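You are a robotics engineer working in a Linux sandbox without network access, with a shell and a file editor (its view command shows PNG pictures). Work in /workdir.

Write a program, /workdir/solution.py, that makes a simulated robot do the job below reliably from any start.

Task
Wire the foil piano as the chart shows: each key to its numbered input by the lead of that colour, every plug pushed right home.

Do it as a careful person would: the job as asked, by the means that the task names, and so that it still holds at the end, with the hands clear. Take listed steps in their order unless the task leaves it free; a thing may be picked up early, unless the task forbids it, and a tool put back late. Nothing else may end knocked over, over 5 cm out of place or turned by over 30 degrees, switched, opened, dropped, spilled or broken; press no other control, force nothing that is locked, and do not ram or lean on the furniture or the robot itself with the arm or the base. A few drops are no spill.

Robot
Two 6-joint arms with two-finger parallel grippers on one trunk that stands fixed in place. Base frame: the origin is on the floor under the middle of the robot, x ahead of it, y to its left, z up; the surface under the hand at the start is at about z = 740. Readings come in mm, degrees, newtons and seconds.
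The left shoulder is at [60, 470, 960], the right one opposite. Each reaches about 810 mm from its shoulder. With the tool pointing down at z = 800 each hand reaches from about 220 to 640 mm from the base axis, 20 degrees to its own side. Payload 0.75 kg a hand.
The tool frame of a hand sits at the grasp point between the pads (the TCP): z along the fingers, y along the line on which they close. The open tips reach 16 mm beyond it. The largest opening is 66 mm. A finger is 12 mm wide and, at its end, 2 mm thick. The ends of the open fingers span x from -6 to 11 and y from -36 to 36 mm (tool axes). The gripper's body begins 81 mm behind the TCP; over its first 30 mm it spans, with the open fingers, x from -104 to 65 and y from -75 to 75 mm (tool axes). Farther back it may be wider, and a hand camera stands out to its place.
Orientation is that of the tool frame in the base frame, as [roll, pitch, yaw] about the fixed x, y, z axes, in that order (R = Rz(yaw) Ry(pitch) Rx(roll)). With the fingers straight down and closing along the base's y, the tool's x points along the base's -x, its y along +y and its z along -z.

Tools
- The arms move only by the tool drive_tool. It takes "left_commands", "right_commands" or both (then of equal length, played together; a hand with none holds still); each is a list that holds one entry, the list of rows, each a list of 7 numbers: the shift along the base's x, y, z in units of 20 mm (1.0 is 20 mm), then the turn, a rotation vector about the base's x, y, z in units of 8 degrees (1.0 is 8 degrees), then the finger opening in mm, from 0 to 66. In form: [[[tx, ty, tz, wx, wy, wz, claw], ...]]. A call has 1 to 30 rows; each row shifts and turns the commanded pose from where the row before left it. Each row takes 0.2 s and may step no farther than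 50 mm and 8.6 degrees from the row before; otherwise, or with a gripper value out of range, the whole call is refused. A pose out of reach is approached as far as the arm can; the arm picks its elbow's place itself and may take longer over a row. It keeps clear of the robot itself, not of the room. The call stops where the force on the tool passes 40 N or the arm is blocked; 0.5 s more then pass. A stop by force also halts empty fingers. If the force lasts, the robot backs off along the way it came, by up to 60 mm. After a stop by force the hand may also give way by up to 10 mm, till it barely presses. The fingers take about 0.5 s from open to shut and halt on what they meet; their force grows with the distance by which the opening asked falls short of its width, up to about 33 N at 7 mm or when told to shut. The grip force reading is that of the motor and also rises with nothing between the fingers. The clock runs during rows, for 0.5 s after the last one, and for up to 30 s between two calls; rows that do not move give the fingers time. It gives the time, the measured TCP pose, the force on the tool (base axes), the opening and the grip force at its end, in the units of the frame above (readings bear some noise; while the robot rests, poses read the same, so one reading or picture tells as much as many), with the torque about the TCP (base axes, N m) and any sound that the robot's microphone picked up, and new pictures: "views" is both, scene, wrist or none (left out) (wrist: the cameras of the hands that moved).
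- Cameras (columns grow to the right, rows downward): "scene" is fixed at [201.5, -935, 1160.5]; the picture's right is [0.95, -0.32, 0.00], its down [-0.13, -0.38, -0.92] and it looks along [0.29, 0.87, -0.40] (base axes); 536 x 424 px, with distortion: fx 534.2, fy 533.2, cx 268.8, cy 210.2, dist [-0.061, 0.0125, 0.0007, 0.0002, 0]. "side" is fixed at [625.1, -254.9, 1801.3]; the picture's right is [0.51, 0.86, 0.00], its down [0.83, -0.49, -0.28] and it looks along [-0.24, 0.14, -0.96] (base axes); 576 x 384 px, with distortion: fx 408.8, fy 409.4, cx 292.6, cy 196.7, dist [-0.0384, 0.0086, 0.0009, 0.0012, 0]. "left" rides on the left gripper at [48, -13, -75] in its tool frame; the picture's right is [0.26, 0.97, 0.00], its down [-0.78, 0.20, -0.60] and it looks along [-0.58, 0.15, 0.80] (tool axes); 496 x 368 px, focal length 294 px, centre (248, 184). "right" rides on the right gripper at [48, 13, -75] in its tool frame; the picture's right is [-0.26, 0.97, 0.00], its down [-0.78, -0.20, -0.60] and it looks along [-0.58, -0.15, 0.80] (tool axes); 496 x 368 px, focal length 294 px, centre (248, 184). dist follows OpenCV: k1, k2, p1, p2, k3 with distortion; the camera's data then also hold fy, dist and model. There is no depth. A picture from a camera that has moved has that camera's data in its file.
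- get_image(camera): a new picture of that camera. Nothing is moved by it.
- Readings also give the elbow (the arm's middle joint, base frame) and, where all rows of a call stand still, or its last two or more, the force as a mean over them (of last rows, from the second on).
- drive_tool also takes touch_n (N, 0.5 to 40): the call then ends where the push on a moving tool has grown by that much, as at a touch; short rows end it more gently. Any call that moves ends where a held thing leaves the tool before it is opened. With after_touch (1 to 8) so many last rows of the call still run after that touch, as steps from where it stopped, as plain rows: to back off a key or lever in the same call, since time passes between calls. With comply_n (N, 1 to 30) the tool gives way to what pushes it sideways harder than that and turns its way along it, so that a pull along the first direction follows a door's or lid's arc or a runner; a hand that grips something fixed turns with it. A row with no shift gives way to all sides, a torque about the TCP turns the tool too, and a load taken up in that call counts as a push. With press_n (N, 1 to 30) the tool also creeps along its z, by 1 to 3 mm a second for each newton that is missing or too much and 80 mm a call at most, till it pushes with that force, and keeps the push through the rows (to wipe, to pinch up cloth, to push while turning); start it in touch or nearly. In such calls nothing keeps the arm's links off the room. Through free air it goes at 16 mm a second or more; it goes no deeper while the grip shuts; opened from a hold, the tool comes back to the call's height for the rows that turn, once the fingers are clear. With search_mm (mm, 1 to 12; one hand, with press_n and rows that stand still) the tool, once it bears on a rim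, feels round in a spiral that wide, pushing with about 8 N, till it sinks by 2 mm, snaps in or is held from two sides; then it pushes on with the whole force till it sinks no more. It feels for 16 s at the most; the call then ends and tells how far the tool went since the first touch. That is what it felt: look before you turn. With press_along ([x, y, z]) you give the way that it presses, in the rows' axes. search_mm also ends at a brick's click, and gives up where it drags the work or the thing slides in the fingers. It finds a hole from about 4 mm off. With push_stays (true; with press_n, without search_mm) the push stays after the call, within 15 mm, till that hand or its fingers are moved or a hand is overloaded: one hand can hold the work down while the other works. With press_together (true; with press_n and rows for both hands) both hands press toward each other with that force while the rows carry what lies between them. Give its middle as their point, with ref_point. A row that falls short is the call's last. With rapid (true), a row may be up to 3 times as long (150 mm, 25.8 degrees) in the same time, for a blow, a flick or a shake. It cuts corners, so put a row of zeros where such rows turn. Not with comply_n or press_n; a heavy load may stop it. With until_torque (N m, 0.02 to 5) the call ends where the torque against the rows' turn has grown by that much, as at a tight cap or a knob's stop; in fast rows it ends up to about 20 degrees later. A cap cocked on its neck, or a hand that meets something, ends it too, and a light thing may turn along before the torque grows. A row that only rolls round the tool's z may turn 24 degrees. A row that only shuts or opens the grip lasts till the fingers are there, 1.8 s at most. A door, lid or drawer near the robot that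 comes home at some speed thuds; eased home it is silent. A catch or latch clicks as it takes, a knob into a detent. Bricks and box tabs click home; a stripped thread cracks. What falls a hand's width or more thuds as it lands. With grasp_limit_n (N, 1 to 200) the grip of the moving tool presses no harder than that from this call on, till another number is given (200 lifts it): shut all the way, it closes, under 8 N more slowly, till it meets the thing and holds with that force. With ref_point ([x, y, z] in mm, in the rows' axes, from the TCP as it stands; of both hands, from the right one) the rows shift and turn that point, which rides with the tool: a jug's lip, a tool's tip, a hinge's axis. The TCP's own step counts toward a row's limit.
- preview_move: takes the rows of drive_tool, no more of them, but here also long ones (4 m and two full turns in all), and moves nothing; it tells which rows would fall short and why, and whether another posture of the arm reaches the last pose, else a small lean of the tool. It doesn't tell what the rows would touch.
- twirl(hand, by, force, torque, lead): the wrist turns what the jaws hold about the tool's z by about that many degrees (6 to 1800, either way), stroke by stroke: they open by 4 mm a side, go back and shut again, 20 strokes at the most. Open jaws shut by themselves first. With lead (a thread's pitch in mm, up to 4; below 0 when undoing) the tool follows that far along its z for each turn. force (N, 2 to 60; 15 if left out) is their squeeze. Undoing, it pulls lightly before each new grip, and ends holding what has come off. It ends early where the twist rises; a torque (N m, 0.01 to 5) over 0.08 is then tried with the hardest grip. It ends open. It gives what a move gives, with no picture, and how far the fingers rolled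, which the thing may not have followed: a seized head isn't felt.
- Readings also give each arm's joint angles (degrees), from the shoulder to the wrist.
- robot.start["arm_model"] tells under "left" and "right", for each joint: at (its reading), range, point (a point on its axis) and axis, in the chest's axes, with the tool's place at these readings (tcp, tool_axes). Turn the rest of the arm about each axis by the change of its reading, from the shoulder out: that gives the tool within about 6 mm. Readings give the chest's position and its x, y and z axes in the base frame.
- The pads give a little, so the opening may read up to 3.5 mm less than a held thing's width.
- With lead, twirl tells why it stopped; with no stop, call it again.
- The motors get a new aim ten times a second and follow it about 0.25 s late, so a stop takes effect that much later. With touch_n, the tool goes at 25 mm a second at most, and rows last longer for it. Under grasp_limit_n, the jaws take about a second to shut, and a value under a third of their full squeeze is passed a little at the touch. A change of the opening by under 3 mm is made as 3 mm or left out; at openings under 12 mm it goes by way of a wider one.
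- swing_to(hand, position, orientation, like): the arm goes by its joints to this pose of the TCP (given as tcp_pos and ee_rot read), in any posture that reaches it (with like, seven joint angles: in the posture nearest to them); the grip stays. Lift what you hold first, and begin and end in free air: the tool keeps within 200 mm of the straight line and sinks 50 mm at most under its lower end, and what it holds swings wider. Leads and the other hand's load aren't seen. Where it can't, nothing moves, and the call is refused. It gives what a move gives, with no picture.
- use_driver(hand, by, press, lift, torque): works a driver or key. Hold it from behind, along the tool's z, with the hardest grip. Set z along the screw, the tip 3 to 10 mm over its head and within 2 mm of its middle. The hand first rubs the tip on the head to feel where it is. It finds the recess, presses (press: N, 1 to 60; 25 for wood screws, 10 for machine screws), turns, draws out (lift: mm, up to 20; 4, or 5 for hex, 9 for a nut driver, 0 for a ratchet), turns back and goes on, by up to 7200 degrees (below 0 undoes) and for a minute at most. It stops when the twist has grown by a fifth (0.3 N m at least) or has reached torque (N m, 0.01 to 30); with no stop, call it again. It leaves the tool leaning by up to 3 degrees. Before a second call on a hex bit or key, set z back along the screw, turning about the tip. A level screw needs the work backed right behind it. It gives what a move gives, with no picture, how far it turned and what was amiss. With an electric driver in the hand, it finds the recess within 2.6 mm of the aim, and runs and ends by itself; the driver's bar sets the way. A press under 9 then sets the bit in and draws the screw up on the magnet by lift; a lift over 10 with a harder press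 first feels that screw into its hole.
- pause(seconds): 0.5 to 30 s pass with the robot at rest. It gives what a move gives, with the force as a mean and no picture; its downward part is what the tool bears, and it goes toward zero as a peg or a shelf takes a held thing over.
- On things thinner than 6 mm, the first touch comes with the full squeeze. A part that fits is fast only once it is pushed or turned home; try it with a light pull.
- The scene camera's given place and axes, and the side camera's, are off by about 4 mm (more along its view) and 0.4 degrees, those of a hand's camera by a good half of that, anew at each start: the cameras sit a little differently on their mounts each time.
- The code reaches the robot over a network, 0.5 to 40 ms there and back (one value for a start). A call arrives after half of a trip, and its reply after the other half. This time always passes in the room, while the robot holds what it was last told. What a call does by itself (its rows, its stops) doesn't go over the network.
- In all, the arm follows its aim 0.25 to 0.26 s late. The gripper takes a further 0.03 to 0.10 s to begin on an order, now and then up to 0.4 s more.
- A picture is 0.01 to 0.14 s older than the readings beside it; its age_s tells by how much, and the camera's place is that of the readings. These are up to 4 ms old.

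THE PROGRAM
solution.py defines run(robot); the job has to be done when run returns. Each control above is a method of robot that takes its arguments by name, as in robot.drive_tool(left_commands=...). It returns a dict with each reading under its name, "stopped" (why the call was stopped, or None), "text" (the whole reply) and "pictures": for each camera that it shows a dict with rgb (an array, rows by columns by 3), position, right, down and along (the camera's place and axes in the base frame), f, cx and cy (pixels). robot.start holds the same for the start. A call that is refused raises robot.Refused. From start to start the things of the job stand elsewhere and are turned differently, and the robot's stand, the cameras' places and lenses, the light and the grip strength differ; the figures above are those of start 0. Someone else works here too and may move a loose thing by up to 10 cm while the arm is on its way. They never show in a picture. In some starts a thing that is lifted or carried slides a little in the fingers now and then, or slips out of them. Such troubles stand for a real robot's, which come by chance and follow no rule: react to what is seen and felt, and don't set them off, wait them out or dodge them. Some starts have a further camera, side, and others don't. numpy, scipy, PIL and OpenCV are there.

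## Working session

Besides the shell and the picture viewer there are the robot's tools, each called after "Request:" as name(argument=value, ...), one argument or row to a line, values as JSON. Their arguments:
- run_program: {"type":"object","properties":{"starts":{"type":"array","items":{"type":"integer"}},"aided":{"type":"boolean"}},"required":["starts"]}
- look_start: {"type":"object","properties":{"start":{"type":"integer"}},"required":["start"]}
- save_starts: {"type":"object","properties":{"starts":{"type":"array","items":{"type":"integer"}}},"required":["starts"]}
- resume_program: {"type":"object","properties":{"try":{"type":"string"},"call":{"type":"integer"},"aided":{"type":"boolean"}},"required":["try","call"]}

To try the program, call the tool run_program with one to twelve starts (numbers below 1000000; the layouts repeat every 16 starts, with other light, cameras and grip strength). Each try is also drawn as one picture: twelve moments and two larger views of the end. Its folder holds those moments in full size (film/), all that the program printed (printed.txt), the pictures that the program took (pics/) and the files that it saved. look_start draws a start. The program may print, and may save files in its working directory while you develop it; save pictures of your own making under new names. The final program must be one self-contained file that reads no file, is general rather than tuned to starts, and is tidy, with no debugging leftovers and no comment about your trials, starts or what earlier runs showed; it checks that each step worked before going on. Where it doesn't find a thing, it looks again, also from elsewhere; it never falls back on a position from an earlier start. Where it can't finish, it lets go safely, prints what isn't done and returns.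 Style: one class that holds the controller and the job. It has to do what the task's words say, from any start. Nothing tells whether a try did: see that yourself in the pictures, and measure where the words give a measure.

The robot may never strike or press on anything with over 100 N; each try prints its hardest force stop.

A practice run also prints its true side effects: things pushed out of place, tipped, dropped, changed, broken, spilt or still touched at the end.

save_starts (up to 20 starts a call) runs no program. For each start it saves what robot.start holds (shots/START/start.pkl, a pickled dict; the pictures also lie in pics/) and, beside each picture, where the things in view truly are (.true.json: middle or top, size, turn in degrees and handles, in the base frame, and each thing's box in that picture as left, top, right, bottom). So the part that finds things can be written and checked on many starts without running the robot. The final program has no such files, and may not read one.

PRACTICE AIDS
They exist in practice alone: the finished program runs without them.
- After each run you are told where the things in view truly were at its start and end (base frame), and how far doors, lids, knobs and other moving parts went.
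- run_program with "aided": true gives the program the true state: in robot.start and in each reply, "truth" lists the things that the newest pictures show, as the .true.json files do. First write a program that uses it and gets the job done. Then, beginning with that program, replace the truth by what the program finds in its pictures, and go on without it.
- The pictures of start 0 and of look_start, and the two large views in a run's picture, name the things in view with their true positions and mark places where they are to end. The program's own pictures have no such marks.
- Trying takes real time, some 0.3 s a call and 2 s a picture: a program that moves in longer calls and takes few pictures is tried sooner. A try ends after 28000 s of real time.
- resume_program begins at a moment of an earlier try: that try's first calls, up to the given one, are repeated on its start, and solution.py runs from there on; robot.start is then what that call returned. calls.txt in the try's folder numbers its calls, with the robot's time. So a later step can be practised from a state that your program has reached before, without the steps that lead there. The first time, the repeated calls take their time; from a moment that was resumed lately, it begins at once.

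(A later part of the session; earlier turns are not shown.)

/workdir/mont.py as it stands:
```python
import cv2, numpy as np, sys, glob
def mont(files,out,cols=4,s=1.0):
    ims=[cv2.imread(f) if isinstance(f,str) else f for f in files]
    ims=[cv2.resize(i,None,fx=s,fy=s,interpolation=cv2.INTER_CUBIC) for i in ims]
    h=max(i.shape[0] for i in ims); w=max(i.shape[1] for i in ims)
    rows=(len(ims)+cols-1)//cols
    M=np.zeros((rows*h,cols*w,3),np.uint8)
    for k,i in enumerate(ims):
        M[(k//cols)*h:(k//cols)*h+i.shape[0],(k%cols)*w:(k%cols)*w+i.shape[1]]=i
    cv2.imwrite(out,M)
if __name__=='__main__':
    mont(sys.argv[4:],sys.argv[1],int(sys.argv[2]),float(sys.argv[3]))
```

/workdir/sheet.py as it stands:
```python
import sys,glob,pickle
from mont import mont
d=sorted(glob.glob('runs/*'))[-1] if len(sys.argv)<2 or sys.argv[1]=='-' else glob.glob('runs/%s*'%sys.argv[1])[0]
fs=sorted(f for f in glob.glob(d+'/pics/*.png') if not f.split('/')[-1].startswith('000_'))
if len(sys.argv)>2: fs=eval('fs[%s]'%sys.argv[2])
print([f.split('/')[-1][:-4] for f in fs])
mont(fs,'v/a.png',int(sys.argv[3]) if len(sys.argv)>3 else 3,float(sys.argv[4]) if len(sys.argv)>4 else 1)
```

View /workdir/v/b.png

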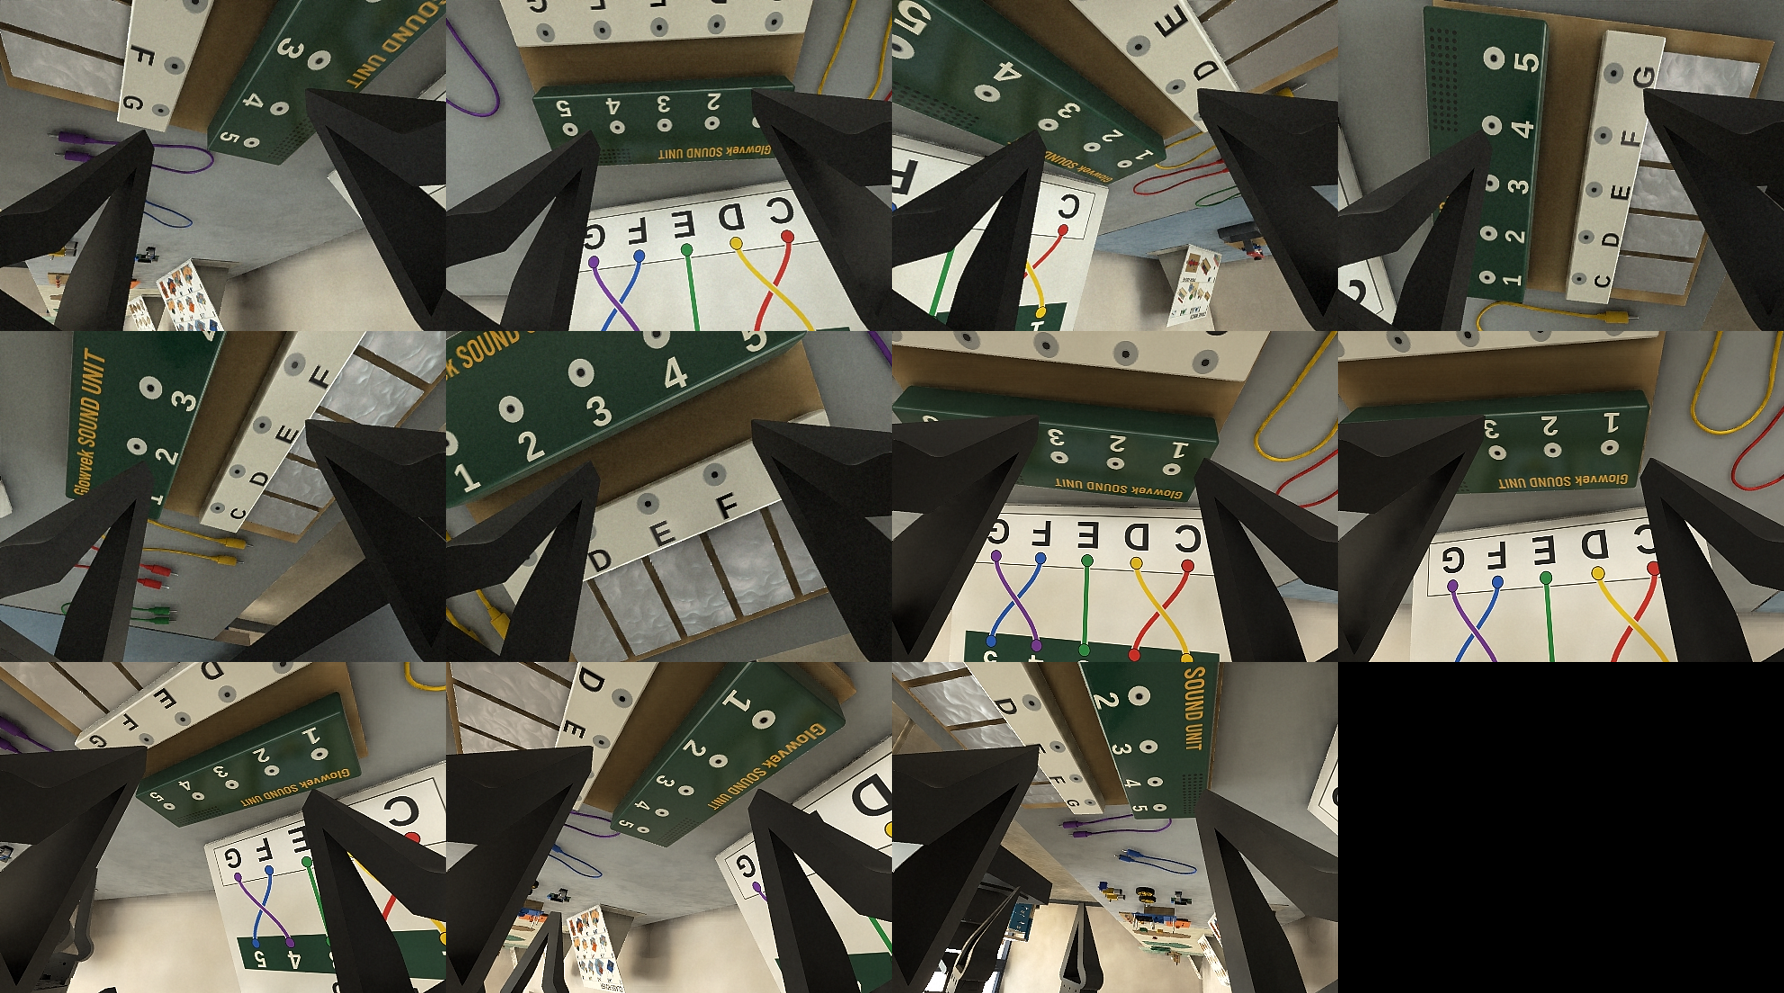

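View /workdir/v/a.png

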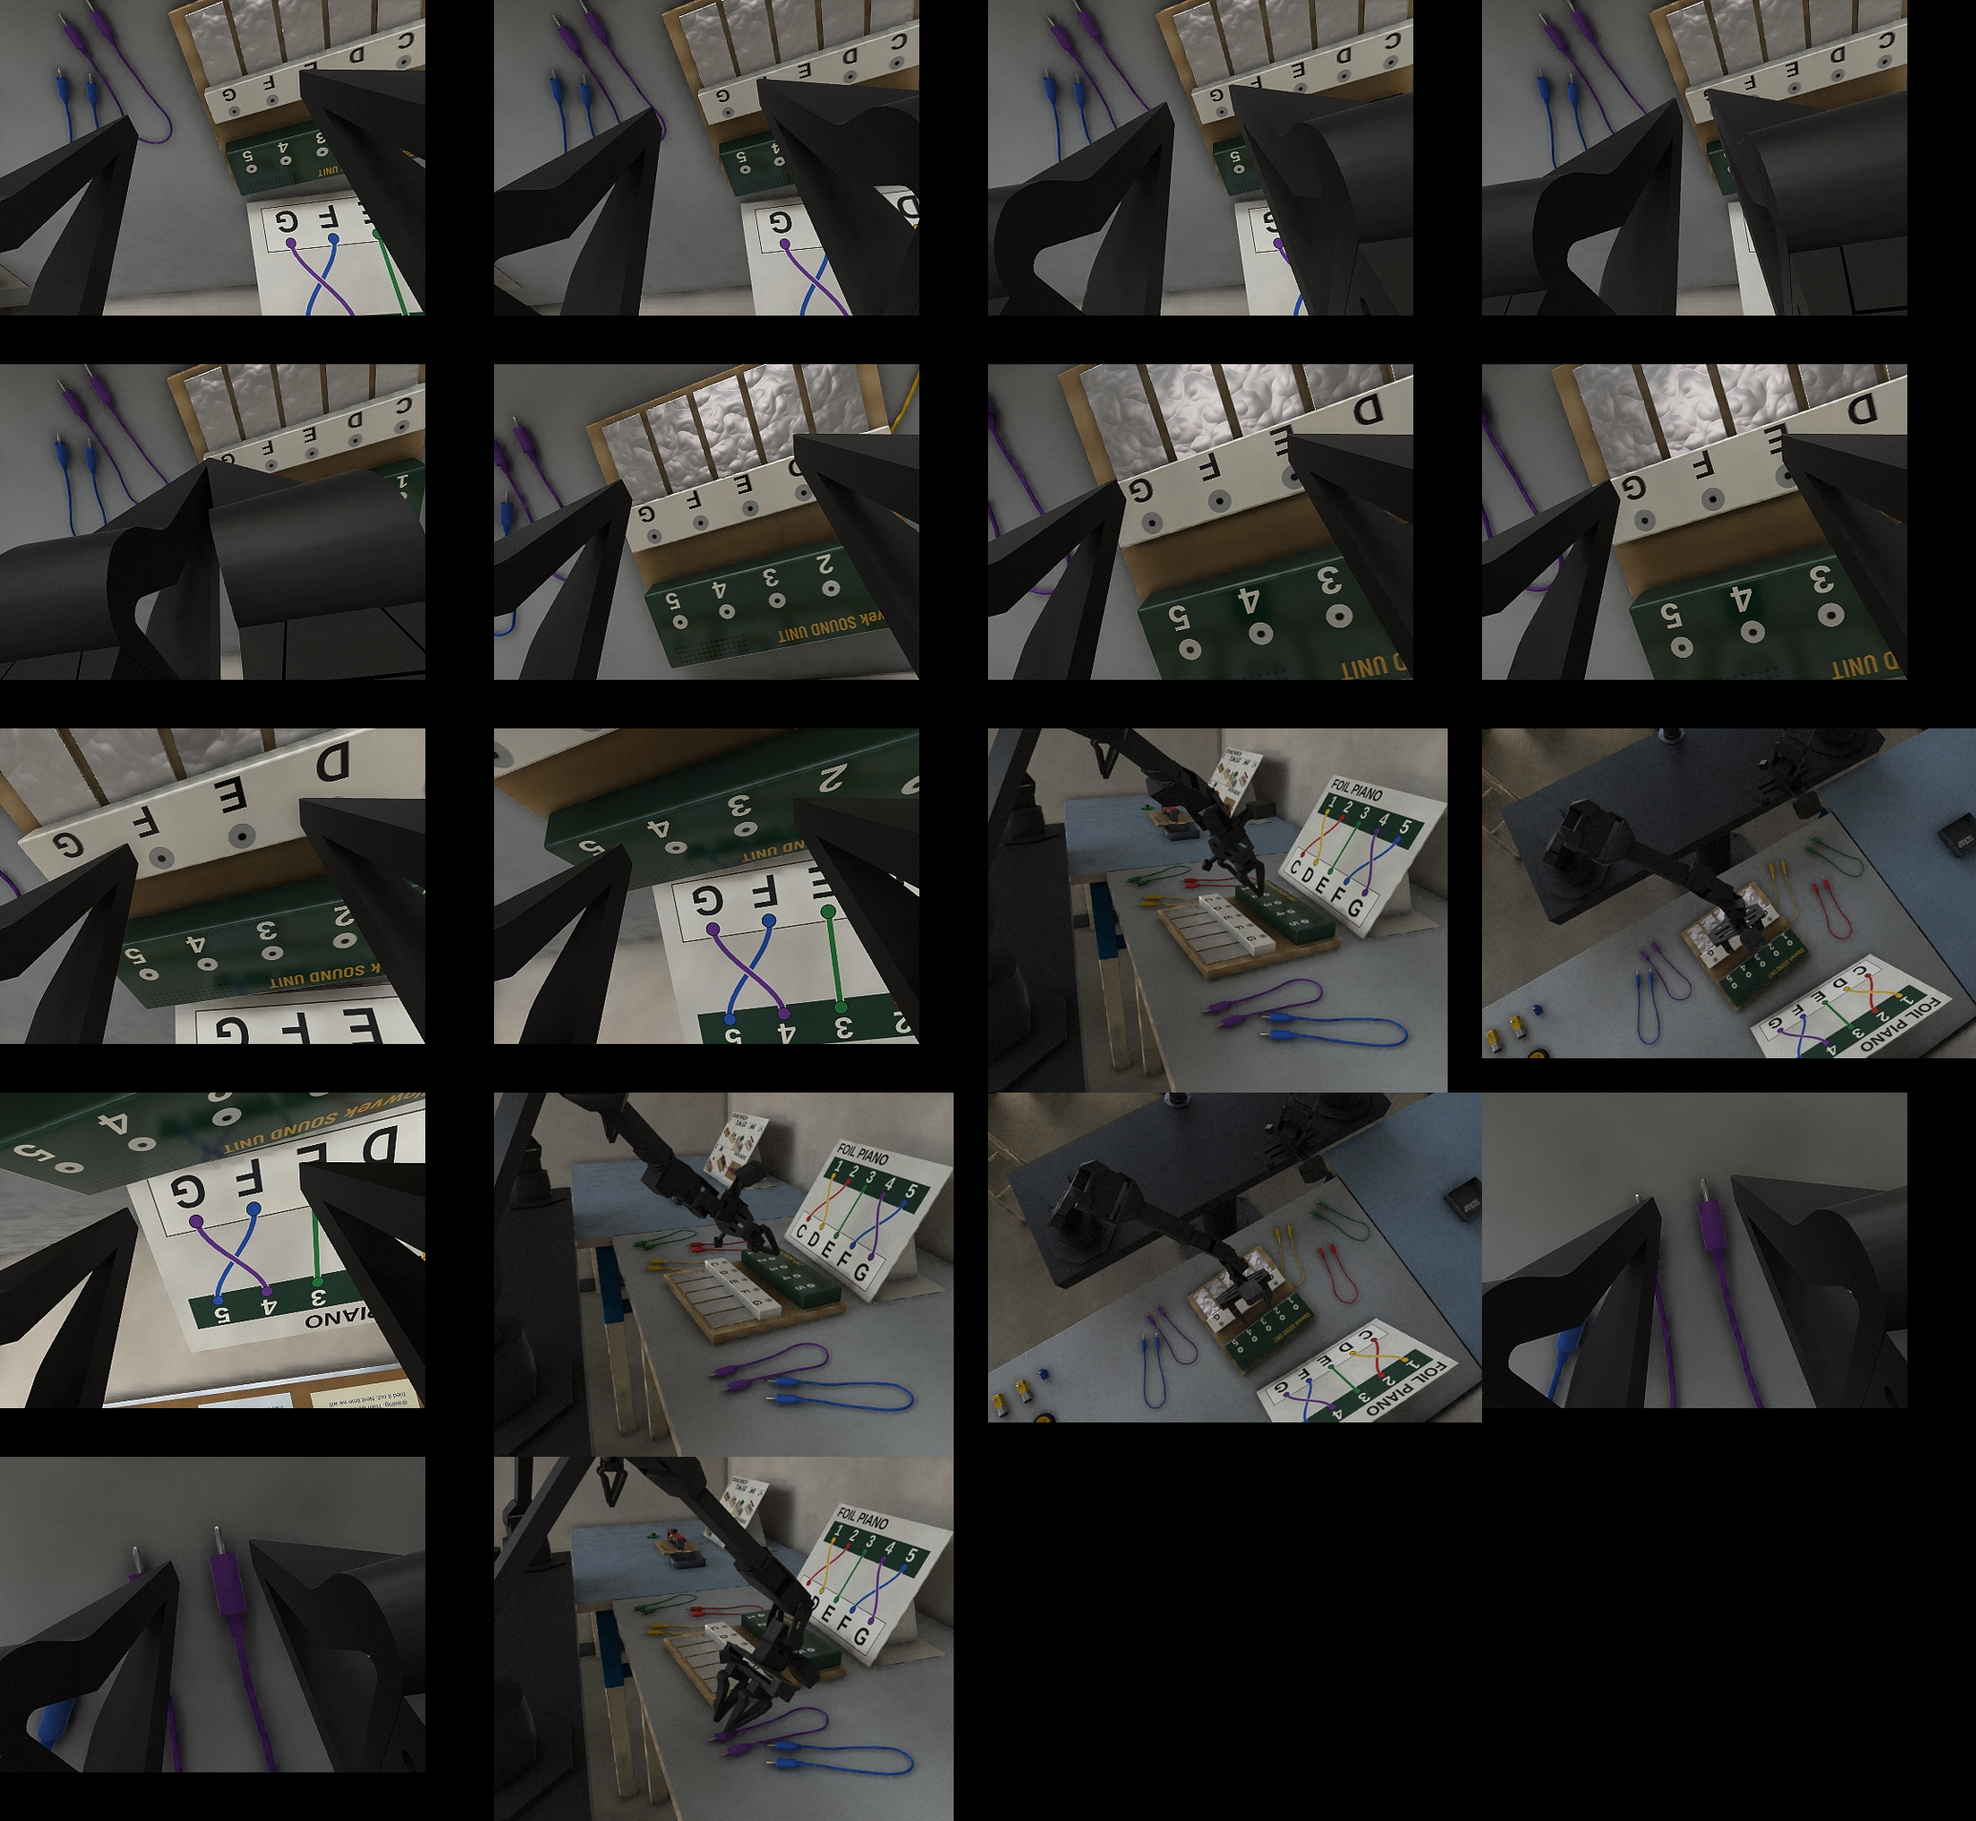

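```bash
cd /workdir && mkdir -p src && cat > src/p0_head.py <<'E'
"""Wires the foil piano as its chart shows.

The hands first photograph the socket rings from several sides, which tells both where the piano
stands and how each arm's readings are off. Every plug is then picked up from above, swivelled in
a light grip against the piano's front edge until its pin leads the fingers, and pushed home.

Lengths are in mm and angles in degrees. The piano's own frame has x from the keys to the inputs,
y to the left and z as in the room.
"""
import itertools
from types import SimpleNamespace

import cv2
import numpy as np
from scipy.optimize import least_squares
from scipy.spatial.transform import Rotation

SIDE = {"left": -1, "right": 1}
OTHER = {"left": "right", "right": "left"}
UP = np.array([0.0, 0.0, 1.0])

# The arm: link lengths, working ranges of the joints and the play that friction leaves them.
UPPER_ARM, FOREARM, HAND = np.array([60.0, 0.0, 300.0]), 300.0, 199.7
FLANGE = np.array([[0.0, 0.0, 1.0], [0.0, 1.0, 0.0], [-1.0, 0.0, 0.0]])
JOINT_MIN = np.array([-100.0, -60.0, 30.0, -110.0, 12.0, -171.0])
JOINT_MAX = np.array([130.0, 66.0, 168.0, 110.0, 121.0, 171.0])
JOINT_PLAY = np.array([0.22, 0.7, 0.3, 0.25, 0.25, 0.25])
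GRIPPER_HULL = np.array([[x, s * y, z] for s in (-1, 1) for x, y, z in (
    (-104, 35, -96), (-104, 35, -140), (65, 35, -81), (25, 75, -81), (-25, 75, -81),
    (40, 40, -200), (-40, 40, -200))], float)

# The piano: five key sockets, then five inputs, each row from left to right.
TABLE_Z, BOARD_Z, BOARD_HALF = 740.0, 758.0, 140.0
SOCKETS = np.array([[x, y, z] for x, z in ((-13.0, 780.2), (78.0, 792.0))
                    for y in (100, 50, 0, -50, -100)])
SOCKET_NAMES = "CDEFG12345"
HOLE_RADIUS, RING_RADIUS = 2.4, 7.4


def turn(axis, degrees):
    """Rotation matrix about axis 0, 1 or 2; an array of angles gives a stack of them."""
    angle = np.radians(degrees)
    i, j = (axis + 1) % 3, (axis + 2) % 3
    matrix = np.zeros(np.shape(angle) + (3, 3))
    matrix[..., axis, axis] = 1
    matrix[..., i, i] = matrix[..., j, j] = np.cos(angle)
    matrix[..., j, i] = np.sin(angle)
    matrix[..., i, j] = -matrix[..., j, i]
    return matrix


def facing(yaw, tilt):
    """Tool axes with the camera behind the fingers, which point down and by tilt along yaw."""
    return turn(2, yaw) @ turn(1, 180 - tilt)


def norm(vectors):
    return np.linalg.norm(vectors, axis=-1)


def unit(vectors):
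    return vectors / norm(vectors)[..., None]


def bearing(vector):
    return np.degrees(np.arctan2(vector[1], vector[0]))


def wrap(degrees):
    return (degrees + 180) % 360 - 180


class PianoWirer:
    """Controller and job."""

    def __init__(self, robot):
        self.robot = robot
        self.reading = dict(robot.start)
        chest = np.round(robot.start["chest position"])
        self.shoulder = {hand: chest + robot.start["arm_model"][hand]["point"][1] for hand in SIDE}
        self.grip = {hand: 66.0 for hand in SIDE}
        self.play = {hand: np.zeros(6) for hand in SIDE}
        self.mount = {}
        for hand in SIDE:
            place, axes = self.read_pose(hand)
            eye, eye_axes = self.given_camera(robot.start["pictures"][hand])
            self.mount[hand] = axes.T @ (eye - place), axes.T @ eye_axes
        # Per hand: six joint offsets, then the shift and the turn of its camera on the mount.
        self.error = {hand: np.zeros(12) for hand in SIDE}
        self.board = None
        self.sightings = []
        self.filled = {}
        self.lying = {}

E
cat > src/p1_arm.py <<'E'
    # ---------------------------------------------------------------- kinematics

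    def forward(self, hand, joints):
        """Place and axes of the TCP; joints may be a stack."""
        side, q = SIDE[hand], np.moveaxis(joints, -1, 0)
        waist = turn(2, side * q[0])
        fore = waist @ turn(1, q[1] + q[2] - 90)
        wrist = self.shoulder[hand] + waist @ turn(1, q[1]) @ UPPER_ARM + FOREARM * fore[..., 0]
        axes = fore @ turn(0, side * q[3]) @ turn(1, q[4]) @ turn(0, side * q[5]) @ FLANGE
        return wrist + HAND * axes[..., 2], axes

    def inverse(self, hand, place, axes):
        """Joint angles for a pose; beyond its reach the arm comes out stretched."""
        side, upper = SIDE[hand], norm(UPPER_ARM)
        wrist = place - HAND * axes[:, 2] - self.shoulder[hand]
        far = min(norm(wrist), upper + FOREARM - 0.1)
        rise = np.degrees(np.arcsin(wrist[2] / norm(wrist)))
        above, below = np.degrees(np.arccos(np.clip(
            [(far ** 2 + a * a - b * b) / (2 * a * far)
             for a, b in ((upper, FOREARM), (FOREARM, upper))], -1, 1)))
        shoulder = bearing(UPPER_ARM[::2]) - rise - above
        elbow = 90 - shoulder - rise + below
        m = (turn(2, bearing(wrist)) @ turn(1, below - rise)).T @ axes @ FLANGE.T
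        return np.array([side * bearing(wrist), shoulder, elbow,
                         side * bearing([-m[2, 0], m[1, 0]]),
                         bearing([m[0, 0], norm(m[0, 1:])]),
                         side * bearing([m[0, 2], m[0, 1]])])

    def read_pose(self, hand):
        angles = self.reading[hand + "_ee_rot"]
        return (np.array(self.reading[hand + "_tcp_pos"], float),
                Rotation.from_euler("xyz", angles, degrees=True).as_matrix())

    def joints(self, hand):
        """Where the joints truly are."""
        return self.inverse(hand, *self.read_pose(hand)) + self.error[hand][:6]

    def pose(self, hand):
        return self.forward(hand, self.joints(hand))

    def to_room(self, points, board=None):
        x, y, yaw = self.board if board is None else board
        return np.asarray(points, float) @ turn(2, yaw).T + [x, y, 0]

    def to_board(self, points):
        x, y, yaw = self.board
        return (np.asarray(points, float) - [x, y, 0]) @ turn(2, yaw)

    def strain(self, hand, place, axes):
        """How awkward a pose is; infinite if it is out of reach or the gripper has no room."""
        q = self.inverse(hand, place, axes) - self.error[hand][:6]
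        if (q < JOINT_MIN).any() or (q > JOINT_MAX).any():
            return np.inf
        hull = place + GRIPPER_HULL @ axes.T
        floor = np.full(len(hull), TABLE_Z + 25)
        if self.board is not None:
            x, y, z = self.to_board(hull).T
            floor[np.maximum(abs(x), abs(y)) < BOARD_HALF + 15] = BOARD_Z + 20
            floor[(x > -50) & (abs(y) < BOARD_HALF)] = 835
            floor[x > BOARD_HALF + 0.25 * (z - TABLE_Z)] = np.inf
        if (hull[:, 2] < floor).any():
            return np.inf
        return (max(0, 50 - q[2]) / 10) ** 2 + (max(0, 30 - q[4]) / 8) ** 2 + (q[3] / 70) ** 4

    def easiest(self, hand, options):
        """The cheapest workable one of the (cost, place, axes) options as a pose, or None."""
        best, lowest = None, np.inf
        for cost, place, axes in sorted(options, key=lambda option: option[0]):
            if cost >= lowest:
                break
            cost += self.strain(hand, place, axes)
            if cost < lowest:
                best, lowest = (place, axes), cost
        return best

    # ---------------------------------------------------------------- motion

    def send(self, hand, rows, **how):
        """Plays rows of shift and turn with the present grip; returns why they were stopped."""
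        for first in range(0, len(rows), 30):
            part = [[*map(float, row), self.grip[hand]] for row in rows[first:first + 30]]
            reply = self.robot.drive_tool(**{hand + "_commands": [part]}, **how)
            self.reading.update(reply)
            if reply["stopped"]:
                self.play[hand] = np.zeros(6)
                return reply["stopped"]
        return None

    def set_grip(self, hand, opening, **how):
        self.grip[hand] = float(opening)
        self.send(hand, np.zeros((3, 6)), **how)

    def follow(self, hand, poses, step=30.0, **how):
        """Moves straight from pose to pose, taking up the joints' play wherever they reverse."""
        q, play, offset = self.joints(hand), self.play[hand], self.error[hand][:6]
        q[5] += 360 * round((self.reading[hand + "_joint angles"][6] - q[5]) / 360)
        aims = [q - offset + JOINT_PLAY * play]
        for end, end_axes in poses:
            start, axes = self.forward(hand, q)
            roll, last = q[5], self.inverse(hand, end, end_axes)
            last[5] = wrap(last[5] - offset[5]) + offset[5]
            count = int(np.ceil(max(norm(end - start) / step, abs(last - q).sum() / 9, 1)))
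            for share in np.arange(1, count + 1) / count:
                along = unit(axes[:, 2] + share * (end_axes[:, 2] - axes[:, 2]))
                goal = self.inverse(hand, start + share * (end - start),
                                    np.stack([along, along, along], 1))
                goal[5] = roll + share * (last[5] - roll)
                play = np.clip(play + (goal - q) / 0.06, -1, 1)
                q = goal
                aims.append(q - offset + JOINT_PLAY * play)
        places, axes = self.forward(hand, np.array(aims))
        turns = Rotation.from_matrix(axes[1:] @ axes[:-1].transpose(0, 2, 1)).as_rotvec(True)
        rows = []
        for shift, spin in zip(np.diff(places, axis=0), turns):
            parts = int(max(norm(shift) / 48, norm(spin) / 8.4)) + 1
            rows += [np.r_[shift / 20, spin / 8] / parts] * parts
        self.play[hand] = play
        return self.send(hand, rows + ([] if "touch_n" in how else [np.zeros(6)]), **how)

    def settle(self, hand, place, axes, within=1.0):
        """Corrects the pose until the TCP is that near; returns whether it got there."""
        for _ in range(5):
            now, now_axes = self.pose(hand)
            askew = np.degrees(Rotation.from_matrix(now_axes.T @ axes).magnitude())
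            if norm(place - now) <= within and askew <= 1.5 * within:
                return True
            if self.follow(hand, [(place, axes if askew > within else now_axes)]):
                return False
        return norm(place - self.pose(hand)[0]) <= 3 * within

    def travel(self, hand, place, axes, height=None, within=None):
        """Goes to a pose by way of a height that clears whatever stands in between."""
        now, now_axes = self.pose(hand)
        if height is None:
            line = self.to_board(np.linspace(now, place, 12)) if self.board is not None else None
            crossing = line is None or ((line[:, 0] > -90) & (abs(line[:, 1]) < 175)).any()
            height = 880 if crossing else 820
        poses = [(point + UP * (height - point[2]), turned)
                 for point, turned in ((now, now_axes), (place, axes)) if point[2] < height]
        if place[2] < height:
            stopped = self.follow(hand, poses) or self.follow(hand, [(place, axes)], 15)
        else:
            stopped = self.follow(hand, poses + [(place, axes)])
        return not stopped and (within is None or self.settle(hand, place, axes, within))

    def park(self, hand):
        place = self.shoulder[hand] + [215, 0, 40]
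        if norm(self.pose(hand)[0] - place) > 40:
            self.grip[hand] = 66.0
            self.travel(hand, place, facing(0, 0))

E
cat > src/p2_see.py <<'E'
    # ---------------------------------------------------------------- cameras

    @staticmethod
    def given_camera(picture):
        u, _, v = np.linalg.svd(np.array([picture[k] for k in ("right", "down", "along")]).T)
        return np.array(picture["position"], float), u @ v

    def eye_on_tool(self, hand, error=None):
        error = self.error[hand] if error is None else error
        place, axes = self.mount[hand]
        return place + error[6:9], Rotation.from_rotvec(error[9:], True).as_matrix() @ axes

    def eye_in_room(self, hand, joints, error=None):
        error = self.error[hand] if error is None else error
        place, axes = self.forward(hand, joints + error[:6])
        eye, eye_axes = self.eye_on_tool(hand, error)
        return place + axes @ eye, axes @ eye_axes

    def snap(self, hand):
        """A new picture of a hand's camera, with the joint readings that belong to it."""
        picture = self.robot.get_image(camera=hand)["pictures"][hand]
        eye, eye_axes = self.given_camera(picture)
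        axes = eye_axes @ self.mount[hand][1].T
        view = SimpleNamespace(
            hand=hand, rgb=np.asarray(picture["rgb"], np.uint8), focal=picture["f"],
            centre=np.array([picture["cx"], picture["cy"]], float),
            joints=self.inverse(hand, eye - axes @ self.mount[hand][0], axes),
            opening=self.reading[hand + "_opening"])
        view.eye = self.eye_in_room(hand, view.joints)
        return view

    @staticmethod
    def project(view, points, eye=None):
        place, axes = view.eye if eye is None else eye
        seen = (points - place) @ axes
        return view.centre + view.focal * seen[..., :2] / np.maximum(seen[..., 2:], 1.0)

    @staticmethod
    def on_level(view, pixels, z):
        """Where the rays through these pixels meet the height z."""
        flat = (np.asarray(pixels, float) - view.centre) / view.focal
        rays = np.concatenate([flat, np.ones_like(flat[..., :1])], -1) @ view.eye[1].T
        return view.eye[0] + rays * (z - view.eye[0][2]) / np.minimum(rays[..., 2:], -0.05)

    def from_above(self, view, image, middle, half, cell):
        """A level square round middle as seen from above, and the room's point of each cell."""
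        steps = np.arange(-round(half / cell), round(half / cell) + 1) * cell
        points = middle + np.stack(np.meshgrid(steps, steps, [0.0], indexing="ij"), -1)[:, :, 0]
        pixels = self.project(view, points).astype(np.float32)
        return cv2.remap(image, pixels, None, cv2.INTER_LINEAR), points

    def vantage(self, hand, target, distance, yaw=None, tilt=-10.0, lead=24.0):
        """A pose from which the camera sees target, lead degrees ahead of the fingers' way."""
        eye = self.eye_on_tool(hand)[0]
        ray = unit(turn(1, -lead) @ UP - [0, eye[1] / distance, 0])
        yaw = bearing(target - self.shoulder[hand]) / 2 if yaw is None else yaw
        options = []
        for more_yaw, more_tilt, share in itertools.product(
                range(-60, 61, 15), range(-16, 49, 8), (1.0, 0.85, 1.2)):
            axes = facing(yaw + more_yaw, tilt + more_tilt)
            place = target - axes @ (ray * distance * share + eye)
            if place[2] > self.top_near(place) + 35 and abs(tilt + more_tilt) <= 36:
                cost = (more_yaw / 20) ** 2 + (more_tilt / 12) ** 2 + 4 * abs(share - 1)
                options.append((cost, place, axes))
        return self.easiest(hand, options)

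    def top_near(self, place):
        """Height of what may stand under the fingers there."""
        if self.board is None:
            return 850
        x, y, _ = self.to_board(place)
        return 835 if x > -70 and abs(y) < BOARD_HALF + 20 else BOARD_Z

    def look(self, hand, target, distance, **how):
        """A picture of target from about that far, or None if the hand can't get one."""
        pose = self.vantage(hand, np.asarray(target, float), distance, **how)
        if pose is None:
            return None
        self.park(OTHER[hand])
        self.grip[hand] = 66.0
        self.travel(hand, *pose)
        return self.snap(hand)

    # ---------------------------------------------------------------- the piano

    def rings(self, view, middle, half, cell):
        """(pixel, point) of each ring within a square on the level of a socket row, best first."""
        gray = cv2.cvtColor(view.rgb, cv2.COLOR_RGB2GRAY).astype(np.float32)
        image, points = self.from_above(view, gray, middle, half + 11, cell)
        steps = np.arange(-round(10 / cell), round(10 / cell) + 1) * cell
        radius = np.hypot(*np.meshgrid(steps, steps))
        blur = max(0.2, 0.45 * norm(middle - view.eye[0]) / view.focal)
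        hole, ring = (1 / (1 + np.exp((radius - edge) / blur))
                      for edge in (HOLE_RADIUS, RING_RADIUS))
        weight = np.clip((9.6 - radius) / cell + 0.5, 0, 1)
        weight /= weight.sum()
        zones = np.stack([hole, ring - hole, 1 - ring])
        sums = np.stack([cv2.filter2D(image, cv2.CV_64F, zone * weight) for zone in zones], -1)
        shades = sums @ np.linalg.inv(np.einsum("aij,bij,ij->ab", zones, zones, weight))
        mean = sums.sum(-1)
        spread = cv2.filter2D(image * image, cv2.CV_64F, weight) - mean ** 2
        score = ((shades * sums).sum(-1) - mean ** 2) / (spread + 4)
        hole, ring, face = np.moveaxis(shades, -1, 0)
        if middle[2] < SOCKETS[:, 2].mean():
            likely = (face > hole + 25) & (face > ring - 15)
        else:
            likely = ring > face + 10
        peaks = likely & (ring > hole + 8) & (score > 0.72)
        peaks &= score == cv2.dilate(score, np.ones((7, 7)))
        peaks &= abs(points - middle).max(-1) <= half
        found = []
        for i, j in sorted(np.argwhere(peaks), key=lambda at: -score[tuple(at)]):
            fine = [(a - c) / (2 * min(a - 2 * b + c, -1e-9))
                    for a, b, c in (score[i - 1:i + 2, j], score[i, j - 1:j + 2])]
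            point = points[i, j] + cell * np.array([*fine, 0])
            rim = self.project(view, point + [[8, 0, 0], [-8, 0, 0], [0, 8, 0], [0, -8, 0]])
            if (rim > 0).all() and (rim < view.rgb.shape[1::-1]).all():
                found.append((self.project(view, point), point))
        return found

    def match_rings(self, view, middle):
        """Lays the socket pattern on the rings in view: the piano's pose and {socket: pixel}."""
        seen = [(row, pixel, complex(*point[:2])) for row in (0, 1) for pixel, point in
                self.rings(view, np.r_[middle[:2], SOCKETS[5 * row, 2]], 240, 0.8)[:8]]
        pattern = SOCKETS[:, 0] + 1j * SOCKETS[:, 1]
        free = [k for k in range(10) if k not in self.filled]
        labelled = [(k, at, pixel) for row, pixel, at in seen for k in free if k // 5 == row]
        best = None, {}
        for (k, a, _), (m, b, _) in itertools.combinations(labelled, 2):
            if k == m or a == b:
                continue
            scale = (a - b) / (pattern[k] - pattern[m])
            if abs(abs(scale) - 1) > 0.15 or abs(np.angle(scale, True)) > 60:
                continue
            origin = a - scale * pattern[k]
            hits = {n: pixel for n, at, pixel in labelled
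                    if abs(origin + scale * pattern[n] - at) < 7}
            if len(hits) > len(best[1]):
                best = np.array([origin.real, origin.imag, np.angle(scale, True)]), hits
        return best

    def calibrate(self):
        """Fits the arms' errors and the piano's pose to all rings sighted so far."""
        spread = np.tile([1.2, 1.2, 1.2, 2.5, 2.5, 2.5, 2.5, 2.5, 3.5, 0.25, 0.25, 0.25], 2)
        data = []
        for hand in SIDE:
            mine = [sighting for sighting in self.sightings if sighting[0].hand == hand]
            if mine:
                data.append((mine[0][0], np.array([view.joints for view, _, _ in mine]),
                             np.array([socket for _, socket, _ in mine]),
                             np.array([pixel for _, _, pixel in mine])))

        def misfit(x):
            errors, parts = dict(zip(SIDE, (x[:12], x[12:24]))), []
            for view, joints, sockets, pixels in data:
                eyes, axes = self.eye_in_room(view.hand, joints, errors[view.hand])
                seen = np.einsum("ni,nij->nj", self.to_room(SOCKETS[sockets], x[24:]) - eyes, axes)
                off = (view.centre + view.focal * seen[:, :2] / seen[:, 2:] - pixels).ravel() / 0.5
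                parts.append(off / (1 + (off / 3) ** 2) ** 0.25)
            return np.concatenate(parts + [x[:24] / spread])

        x = least_squares(misfit, np.r_[self.error["left"], self.error["right"], self.board]).x
        self.error, self.board = dict(zip(SIDE, (x[:12], x[12:24]))), x[24:]

    def learn(self, view, reach):
        """Sights the free sockets within reach of where they are expected; returns how many."""
        found = {}
        for socket, point in enumerate(self.to_room(SOCKETS)):
            if socket not in self.filled and norm(point - view.eye[0]) < 450:
                for pixel, at in self.rings(view, point, reach, 0.4 if reach < 8 else 0.8)[:1]:
                    found[socket] = pixel, at - point
        if len(found) < 2:
            return 0
        usual = np.median([off for _, off in found.values()], axis=0)
        found = {socket: pixel for socket, (pixel, off) in found.items()
                 if norm(off - usual) < 1.5 + reach / 3}
        self.note(view, found)
        return len(found)

    def note(self, view, found):
        self.sightings = [sighting for sighting in self.sightings if sighting[0] is not view]
        self.sightings += [(view, socket, pixel) for socket, pixel in found.items()]
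        self.calibrate()
        view.eye = self.eye_in_room(view.hand, view.joints)

    def find_piano(self, hand):
        """Looks round until one picture shows both ends of the socket rows."""
        if self.board is None:
            spots = [np.array([x, y, 780.0]) for y in (0, -170, 170) for x in (440, 350, 530)]
        else:
            spots = [self.to_room([x, y, 780]) for y in (0, -90, 90) for x in (-10, -90, 70)]
        for spot in spots:
            for distance in (300, 270, 330):
                view = self.look(hand, spot, distance, yaw=0, tilt=0, lead=15)
                board, hits = self.match_rings(view, spot) if view else (None, {})
                if len(hits) < 3:
                    break
                if len(hits) >= 6 and {0, 4} <= {socket % 5 for socket in hits}:
                    self.board = board if self.board is None else self.board
                    self.note(view, hits)
                    self.learn(view, 4)
                    return True
                spot = self.to_room([-13, SOCKETS[list(hits), 1].mean(), 780], board)
        return False

    def calibrate_hand(self, hand):
        """Photographs the sockets with the wrist turned every way."""
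        side, used = SIDE[hand], 0
        for yaw, tilt, distance, across in (
                (10, 10, 240, 0), (-25, -5, 200, -50), (-60, 15, 190, -60), (15, -25, 190, -60),
                (35, 30, 150, 0), (75, 20, 170, -30), (110, -15, 180, -60), (160, -20, 190, -60),
                (180, 15, 170, -70), (55, -5, 140, -70)):
            target = self.to_room([25, across * side, 785])
            view = self.look(hand, target, distance, yaw=yaw * side, tilt=tilt, lead=22)
            if view and self.learn(view, 20):
                used += bool(self.learn(view, 3))
        return used >= 4

E
cat > src/dev0.py <<'E'
    def work(self):
        pass


import pickle, time
np.set_printoptions(precision=1, suppress=True, linewidth=200)
class Dev(PianoWirer):
    def __init__(s, robot):
        super().__init__(robot); s.log=[]; s.tag=''; s.truth=robot.start.get('truth')
        real=robot.get_image
        class W:
            Refused=robot.Refused
            def __getattr__(w,k): return getattr(robot,k)
            def get_image(w,**kw):
                r=real(**kw); s.truth=r.get('truth'); return r
        s.robot=W()
    def snap(s,hand):
        v=super().snap(hand); v.truth=s.truth; v.tag=s.tag; v.n=len(s.log); s.log.append(v); return v
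    def save(s):
        st={k:getattr(s,k) for k in ('error','board','mount','shoulder','filled')}
        pickle.dump((st,[vars(v) for v in s.log]),open('log.pkl','wb'))
def run(robot):
    s=Dev(robot); t0=time.process_time()
    try:
        for h in ('right','left'):
            s.tag='find'; ok=s.find_piano(h); n=len(s.log)
            s.tag='cal'; ok2=s.calibrate_hand(h)
            res=[norm(s.project(v,s.to_room(SOCKETS[k]),s.eye_in_room(h,v.joints))-p) for v,k,p in s.sightings if v.hand==h]
            print(h,ok,ok2,'views',n,len(s.log),'rings',len(res),'rms %.2f max %.2f'%(np.sqrt(np.mean(np.square(res))),max(res)),s.error[h],s.board)
        for h in ('left','right'):
            s.tag='chart'
            for b in (0,):
                s.look(h,s.to_room([250,b,860]),400,yaw=s.board[2],tilt=15,lead=48)
            s.tag='survey'
            for y in (220,370,500):
                for x in (340,470):
                    s.look(h,[x,s.board[1]-SIDE[h]*y,746],260)
        print('cpu',time.process_time()-t0,'clock',s.reading['clock'])
    finally: s.save()
E
cat src/p0_head.py src/p1_arm.py src/p2_see.py src/dev0.py > solution.py && python3 - <<'E'
import pickle,numpy as np
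import solution as S
class R: pass
r=R(); r.start=pickle.load(open('shots/0/start.pkl','rb'))
w=S.PianoWirer(r)
for h in S.SIDE:
    print(w.joints(h),r.start[h+'_joint angles'],w.pose(h)[0],r.start[h+'_tcp_pos'],w.mount[h][0])
    q=np.array([20,30,80,40,50,-60.]); print(w.inverse(h,*w.forward(h,q)))
    print(w.vantage(h,np.array([440,0,780.]),300,yaw=0,tilt=0,lead=15))
print(S.facing(0,30), r.start['pictures']['left'].keys(), r.start['pictures']['left']['right'])
E
```

```text
[61.4 22.7 59.6 -0.  98.9 61.3] [61.3, 22.9, 0.0, 59.5, 0.1, 99.0, 61.1] [ 282.5   62.6 1053.9] [282.5, 62.6, 1053.9] [ 48.1 -13.2 -74.7]
[ 20.  30.  80.  40.  50. -60.]
(array([382.9,  15.3, 988.6]), array([[-1. ,  0.3,  0.1],
       [ 0.3,  1. , -0. ],
       [-0.1,  0. , -1. ]]))
[33.  10.5 86.3  0.  84.3 32.8] [33.0, 10.6, 0.0, 86.2, 0.0, 84.4, 32.8] [ 401.7 -247.7 1008.4] [401.7, -247.7, 1008.4] [ 47.   12.1 -75.2]
[ 20.  30.  80.  40.  50. -60.]
(array([381.9, -15.6, 988. ]), array([[-1. , -0.3,  0.1],
       [-0.3,  1. ,  0. ],
       [-0.1,  0. , -1. ]]))
[[-0.9  0.   0.5]
 [ 0.   1.   0. ]
 [-0.5  0.  -0.9]] dict_keys(['position', 'right', 'down', 'along', 'f', 'cx', 'cy', 'age_s', 'rgb']) [-0.3  1.   0. ]
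```

Request:
run_program(
  starts=[96,97],
  aided=true,
)

```text
start 96: the program ran to its end; ended at 262 s after 156 calls; force stops 0; side effects: none; picture: runs/010_start96/film.png
truly, at the start (base frame, mm): red patch lead middle [581.0, 135.0, 743.0]; red plug middle [478.0, 174.0, 746.0], turned 80.0 degrees; red plug middle [471.0, 134.0, 746.0], turned 80.0 degrees; yellow patch lead middle [452.0, 32.0, 743.0]; yellow plug middle [359.0, 90.0, 746.0], turned 69.0 degrees; yellow plug middle [344.0, 52.0, 746.0], turned 69.0 degrees; green patch lead middle [443.0, 263.0, 743.0]; green plug middle [338.0, 231.0, 746.0], turned 117.0 degrees; green plug middle [356.0, 196.0, 746.0], turned 117.0 degrees; blue patch lead middle [544.0, -499.0, 743.0]; blue plug middle [452.0, -439.0, 746.0], turned 67.0 degrees; blue plug middle [436.0, -475.0, 746.0], turned 67.0 degrees; purple patch lead middle [485.0, -388.0, 743.0]; purple plug middle [375.0, -386.0, 746.0], turned 99.0 degrees; purple plug middle [382.0, -425.0, 746.0], turned 99.0 degrees; foil piano middle [509.0, -148.0, 767.0], turned -84.0 degrees
truly, at the end (base frame, mm): red patch lead middle [581.0, 135.0, 743.0]; red plug middle [478.0, 174.0, 746.0], turned 80.0 degrees; red plug middle [471.0, 134.0, 746.0], turned 80.0 degrees; yellow patch lead middle [452.0, 32.0, 743.0]; yellow plug middle [359.0, 90.0, 746.0], turned 69.0 degrees; yellow plug middle [344.0, 52.0, 746.0], turned 69.0 degrees; green patch lead middle [443.0, 263.0, 743.0]; green plug middle [338.0, 231.0, 746.0], turned 117.0 degrees; green plug middle [356.0, 196.0, 746.0], turned 117.0 degrees; blue patch lead middle [544.0, -499.0, 743.0]; blue plug middle [452.0, -439.0, 746.0],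 turned 67.0 degrees; blue plug middle [436.0, -475.0, 746.0], turned 67.0 degrees; purple patch lead middle [485.0, -388.0, 743.0]; purple plug middle [375.0, -386.0, 746.0], turned 99.0 degrees; purple plug middle [382.0, -425.0, 746.0], turned 99.0 degrees; rover wheel middle [491.0, -820.0, 747.0], turned -90.0 degrees
right True True views 8 16 rings 39 rms 0.30 max 0.77 [-0.   0.1 -0.1 -1.   0.  -1.4 -0.1  0.8 -3.6 -0.1  0.1 -0. ] [ 512.  -152.6    5.4]
left False True views 29 35 rings 37 rms 0.19 max 0.53 [-1.5 -0.3  0.4  3.7  0.7 -0.7  1.7  0.7  3.2 -0.2 -0.2 -0. ] [ 508.8 -148.4    6.1]
cpu 8.815794668 clock 261.9

start 97: the program crashed; ended at 61 s after 36 calls; force stops 0; side effects: none; picture: runs/010_start97/film.png
truly, at the start (base frame, mm): red patch lead middle [569.0, 294.0, 744.0]; red plug middle [462.0, 306.0, 749.0], turned 95.0 degrees; red plug middle [461.0, 262.0, 746.0], turned 100.0 degrees; yellow patch lead middle [407.0, 287.0, 743.0]; yellow plug middle [301.0, 256.0, 746.0], turned 117.0 degrees; yellow plug middle [319.0, 220.0, 746.0], turned 117.0 degrees; green patch lead middle [555.0, 400.0, 743.0]; green plug middle [454.0, 415.0, 746.0], turned 89.0 degrees; green plug middle [440.0, 379.0, 746.0], turned 98.0 degrees; blue patch lead middle [555.0, -301.0, 743.0]; blue plug middle [449.0, -270.0, 746.0], turned 84.0 degrees; blue plug middle [445.0, -310.0, 746.0], turned 84.0 degrees; purple patch lead middle [527.0, -229.0, 743.0]; purple plug middle [426.0, -185.0, 746.0], turned 77.0 degrees; purple plug middle [417.0, -224.0, 746.0], turned 77.0 degrees; foil piano middle [403.0, -1.0, 766.0], turned -94.0 degrees
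truly, at the end (base frame, mm): red patch lead middle [569.0, 294.0, 744.0]; red plug middle [462.0, 306.0, 749.0], turned 95.0 degrees; red plug middle [461.0, 262.0, 746.0], turned 100.0 degrees; yellow patch lead middle [407.0, 287.0, 743.0]; yellow plug middle [301.0, 256.0, 746.0], turned 117.0 degrees; yellow plug middle [319.0, 220.0, 746.0], turned 117.0 degrees; green patch lead middle [555.0, 400.0, 743.0]; green plug middle [454.0, 415.0, 746.0], turned 89.0 degrees; green plug middle [440.0, 379.0, 746.0], turned 98.0 degrees; blue patch lead middle [555.0, -301.0, 743.0]; blue plug middle [449.0, -270.0, 746.0], turned 84.0 degrees; blue plug middle [445.0, -310.0, 746.0], turned 84.0 degrees; purple patch lead middle [527.0, -229.0, 743.0]; purple plug middle [426.0, -185.0, 746.0], turned 77.0 degrees; purple plug middle [417.0, -224.0, 746.0], turned 77.0 degrees; foil piano middle [403.0, -1.0, 766.0], turned -94.0 degrees
Traceback (most recent call last):
  File "solution.py", line 490, in run
    s.tag='cal'; ok2=s.calibrate_hand(h)
                     ~~~~~~~~~~~~~~~~^^^
  File "solution.py", line 458, in calibrate_hand
    target = self.to_room([25, across * side, 785])
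  File "solution.py", line 136, in to_room
    x, y, yaw = self.board if board is None else board
    ^^^^^^^^^
TypeError: cannot unpack non-iterable NoneType object
```

```bash
cd /workdir && python3 sheet.py 010_start97 '0:18' 6 0.6; cp v/a.png v/b.png; python3 sheet.py 010_start96 '0:48' 8 0.5
```

```text
['004_right', '008_right', '011_right', '015_right', '019_right', '022_right', '026_right', '030_right', '033_right', '038_right', '041_right', '045_right']
['006_right', '009_right', '013_right', '017_right', '020_right', '024_right', '028_right', '031_right', '035_right', '039_right', '044_right', '048_right', '054_right', '059_right', '063_right', '067_right', '074_left', '077_left', '081_left', '085_left', '088_left', '092_left', '095_left', '099_left', '102_left', '105_left', '109_left', '112_left', '116_left', '119_left', '123_left', '126_left', '130_left', '134_left', '137_left', '142_left', '145_left', '149_left', '152_left', '155_left', '159_left', '162_left', '166_right', '169_right', '172_right', '176_right', '179_right', '182_right']
```

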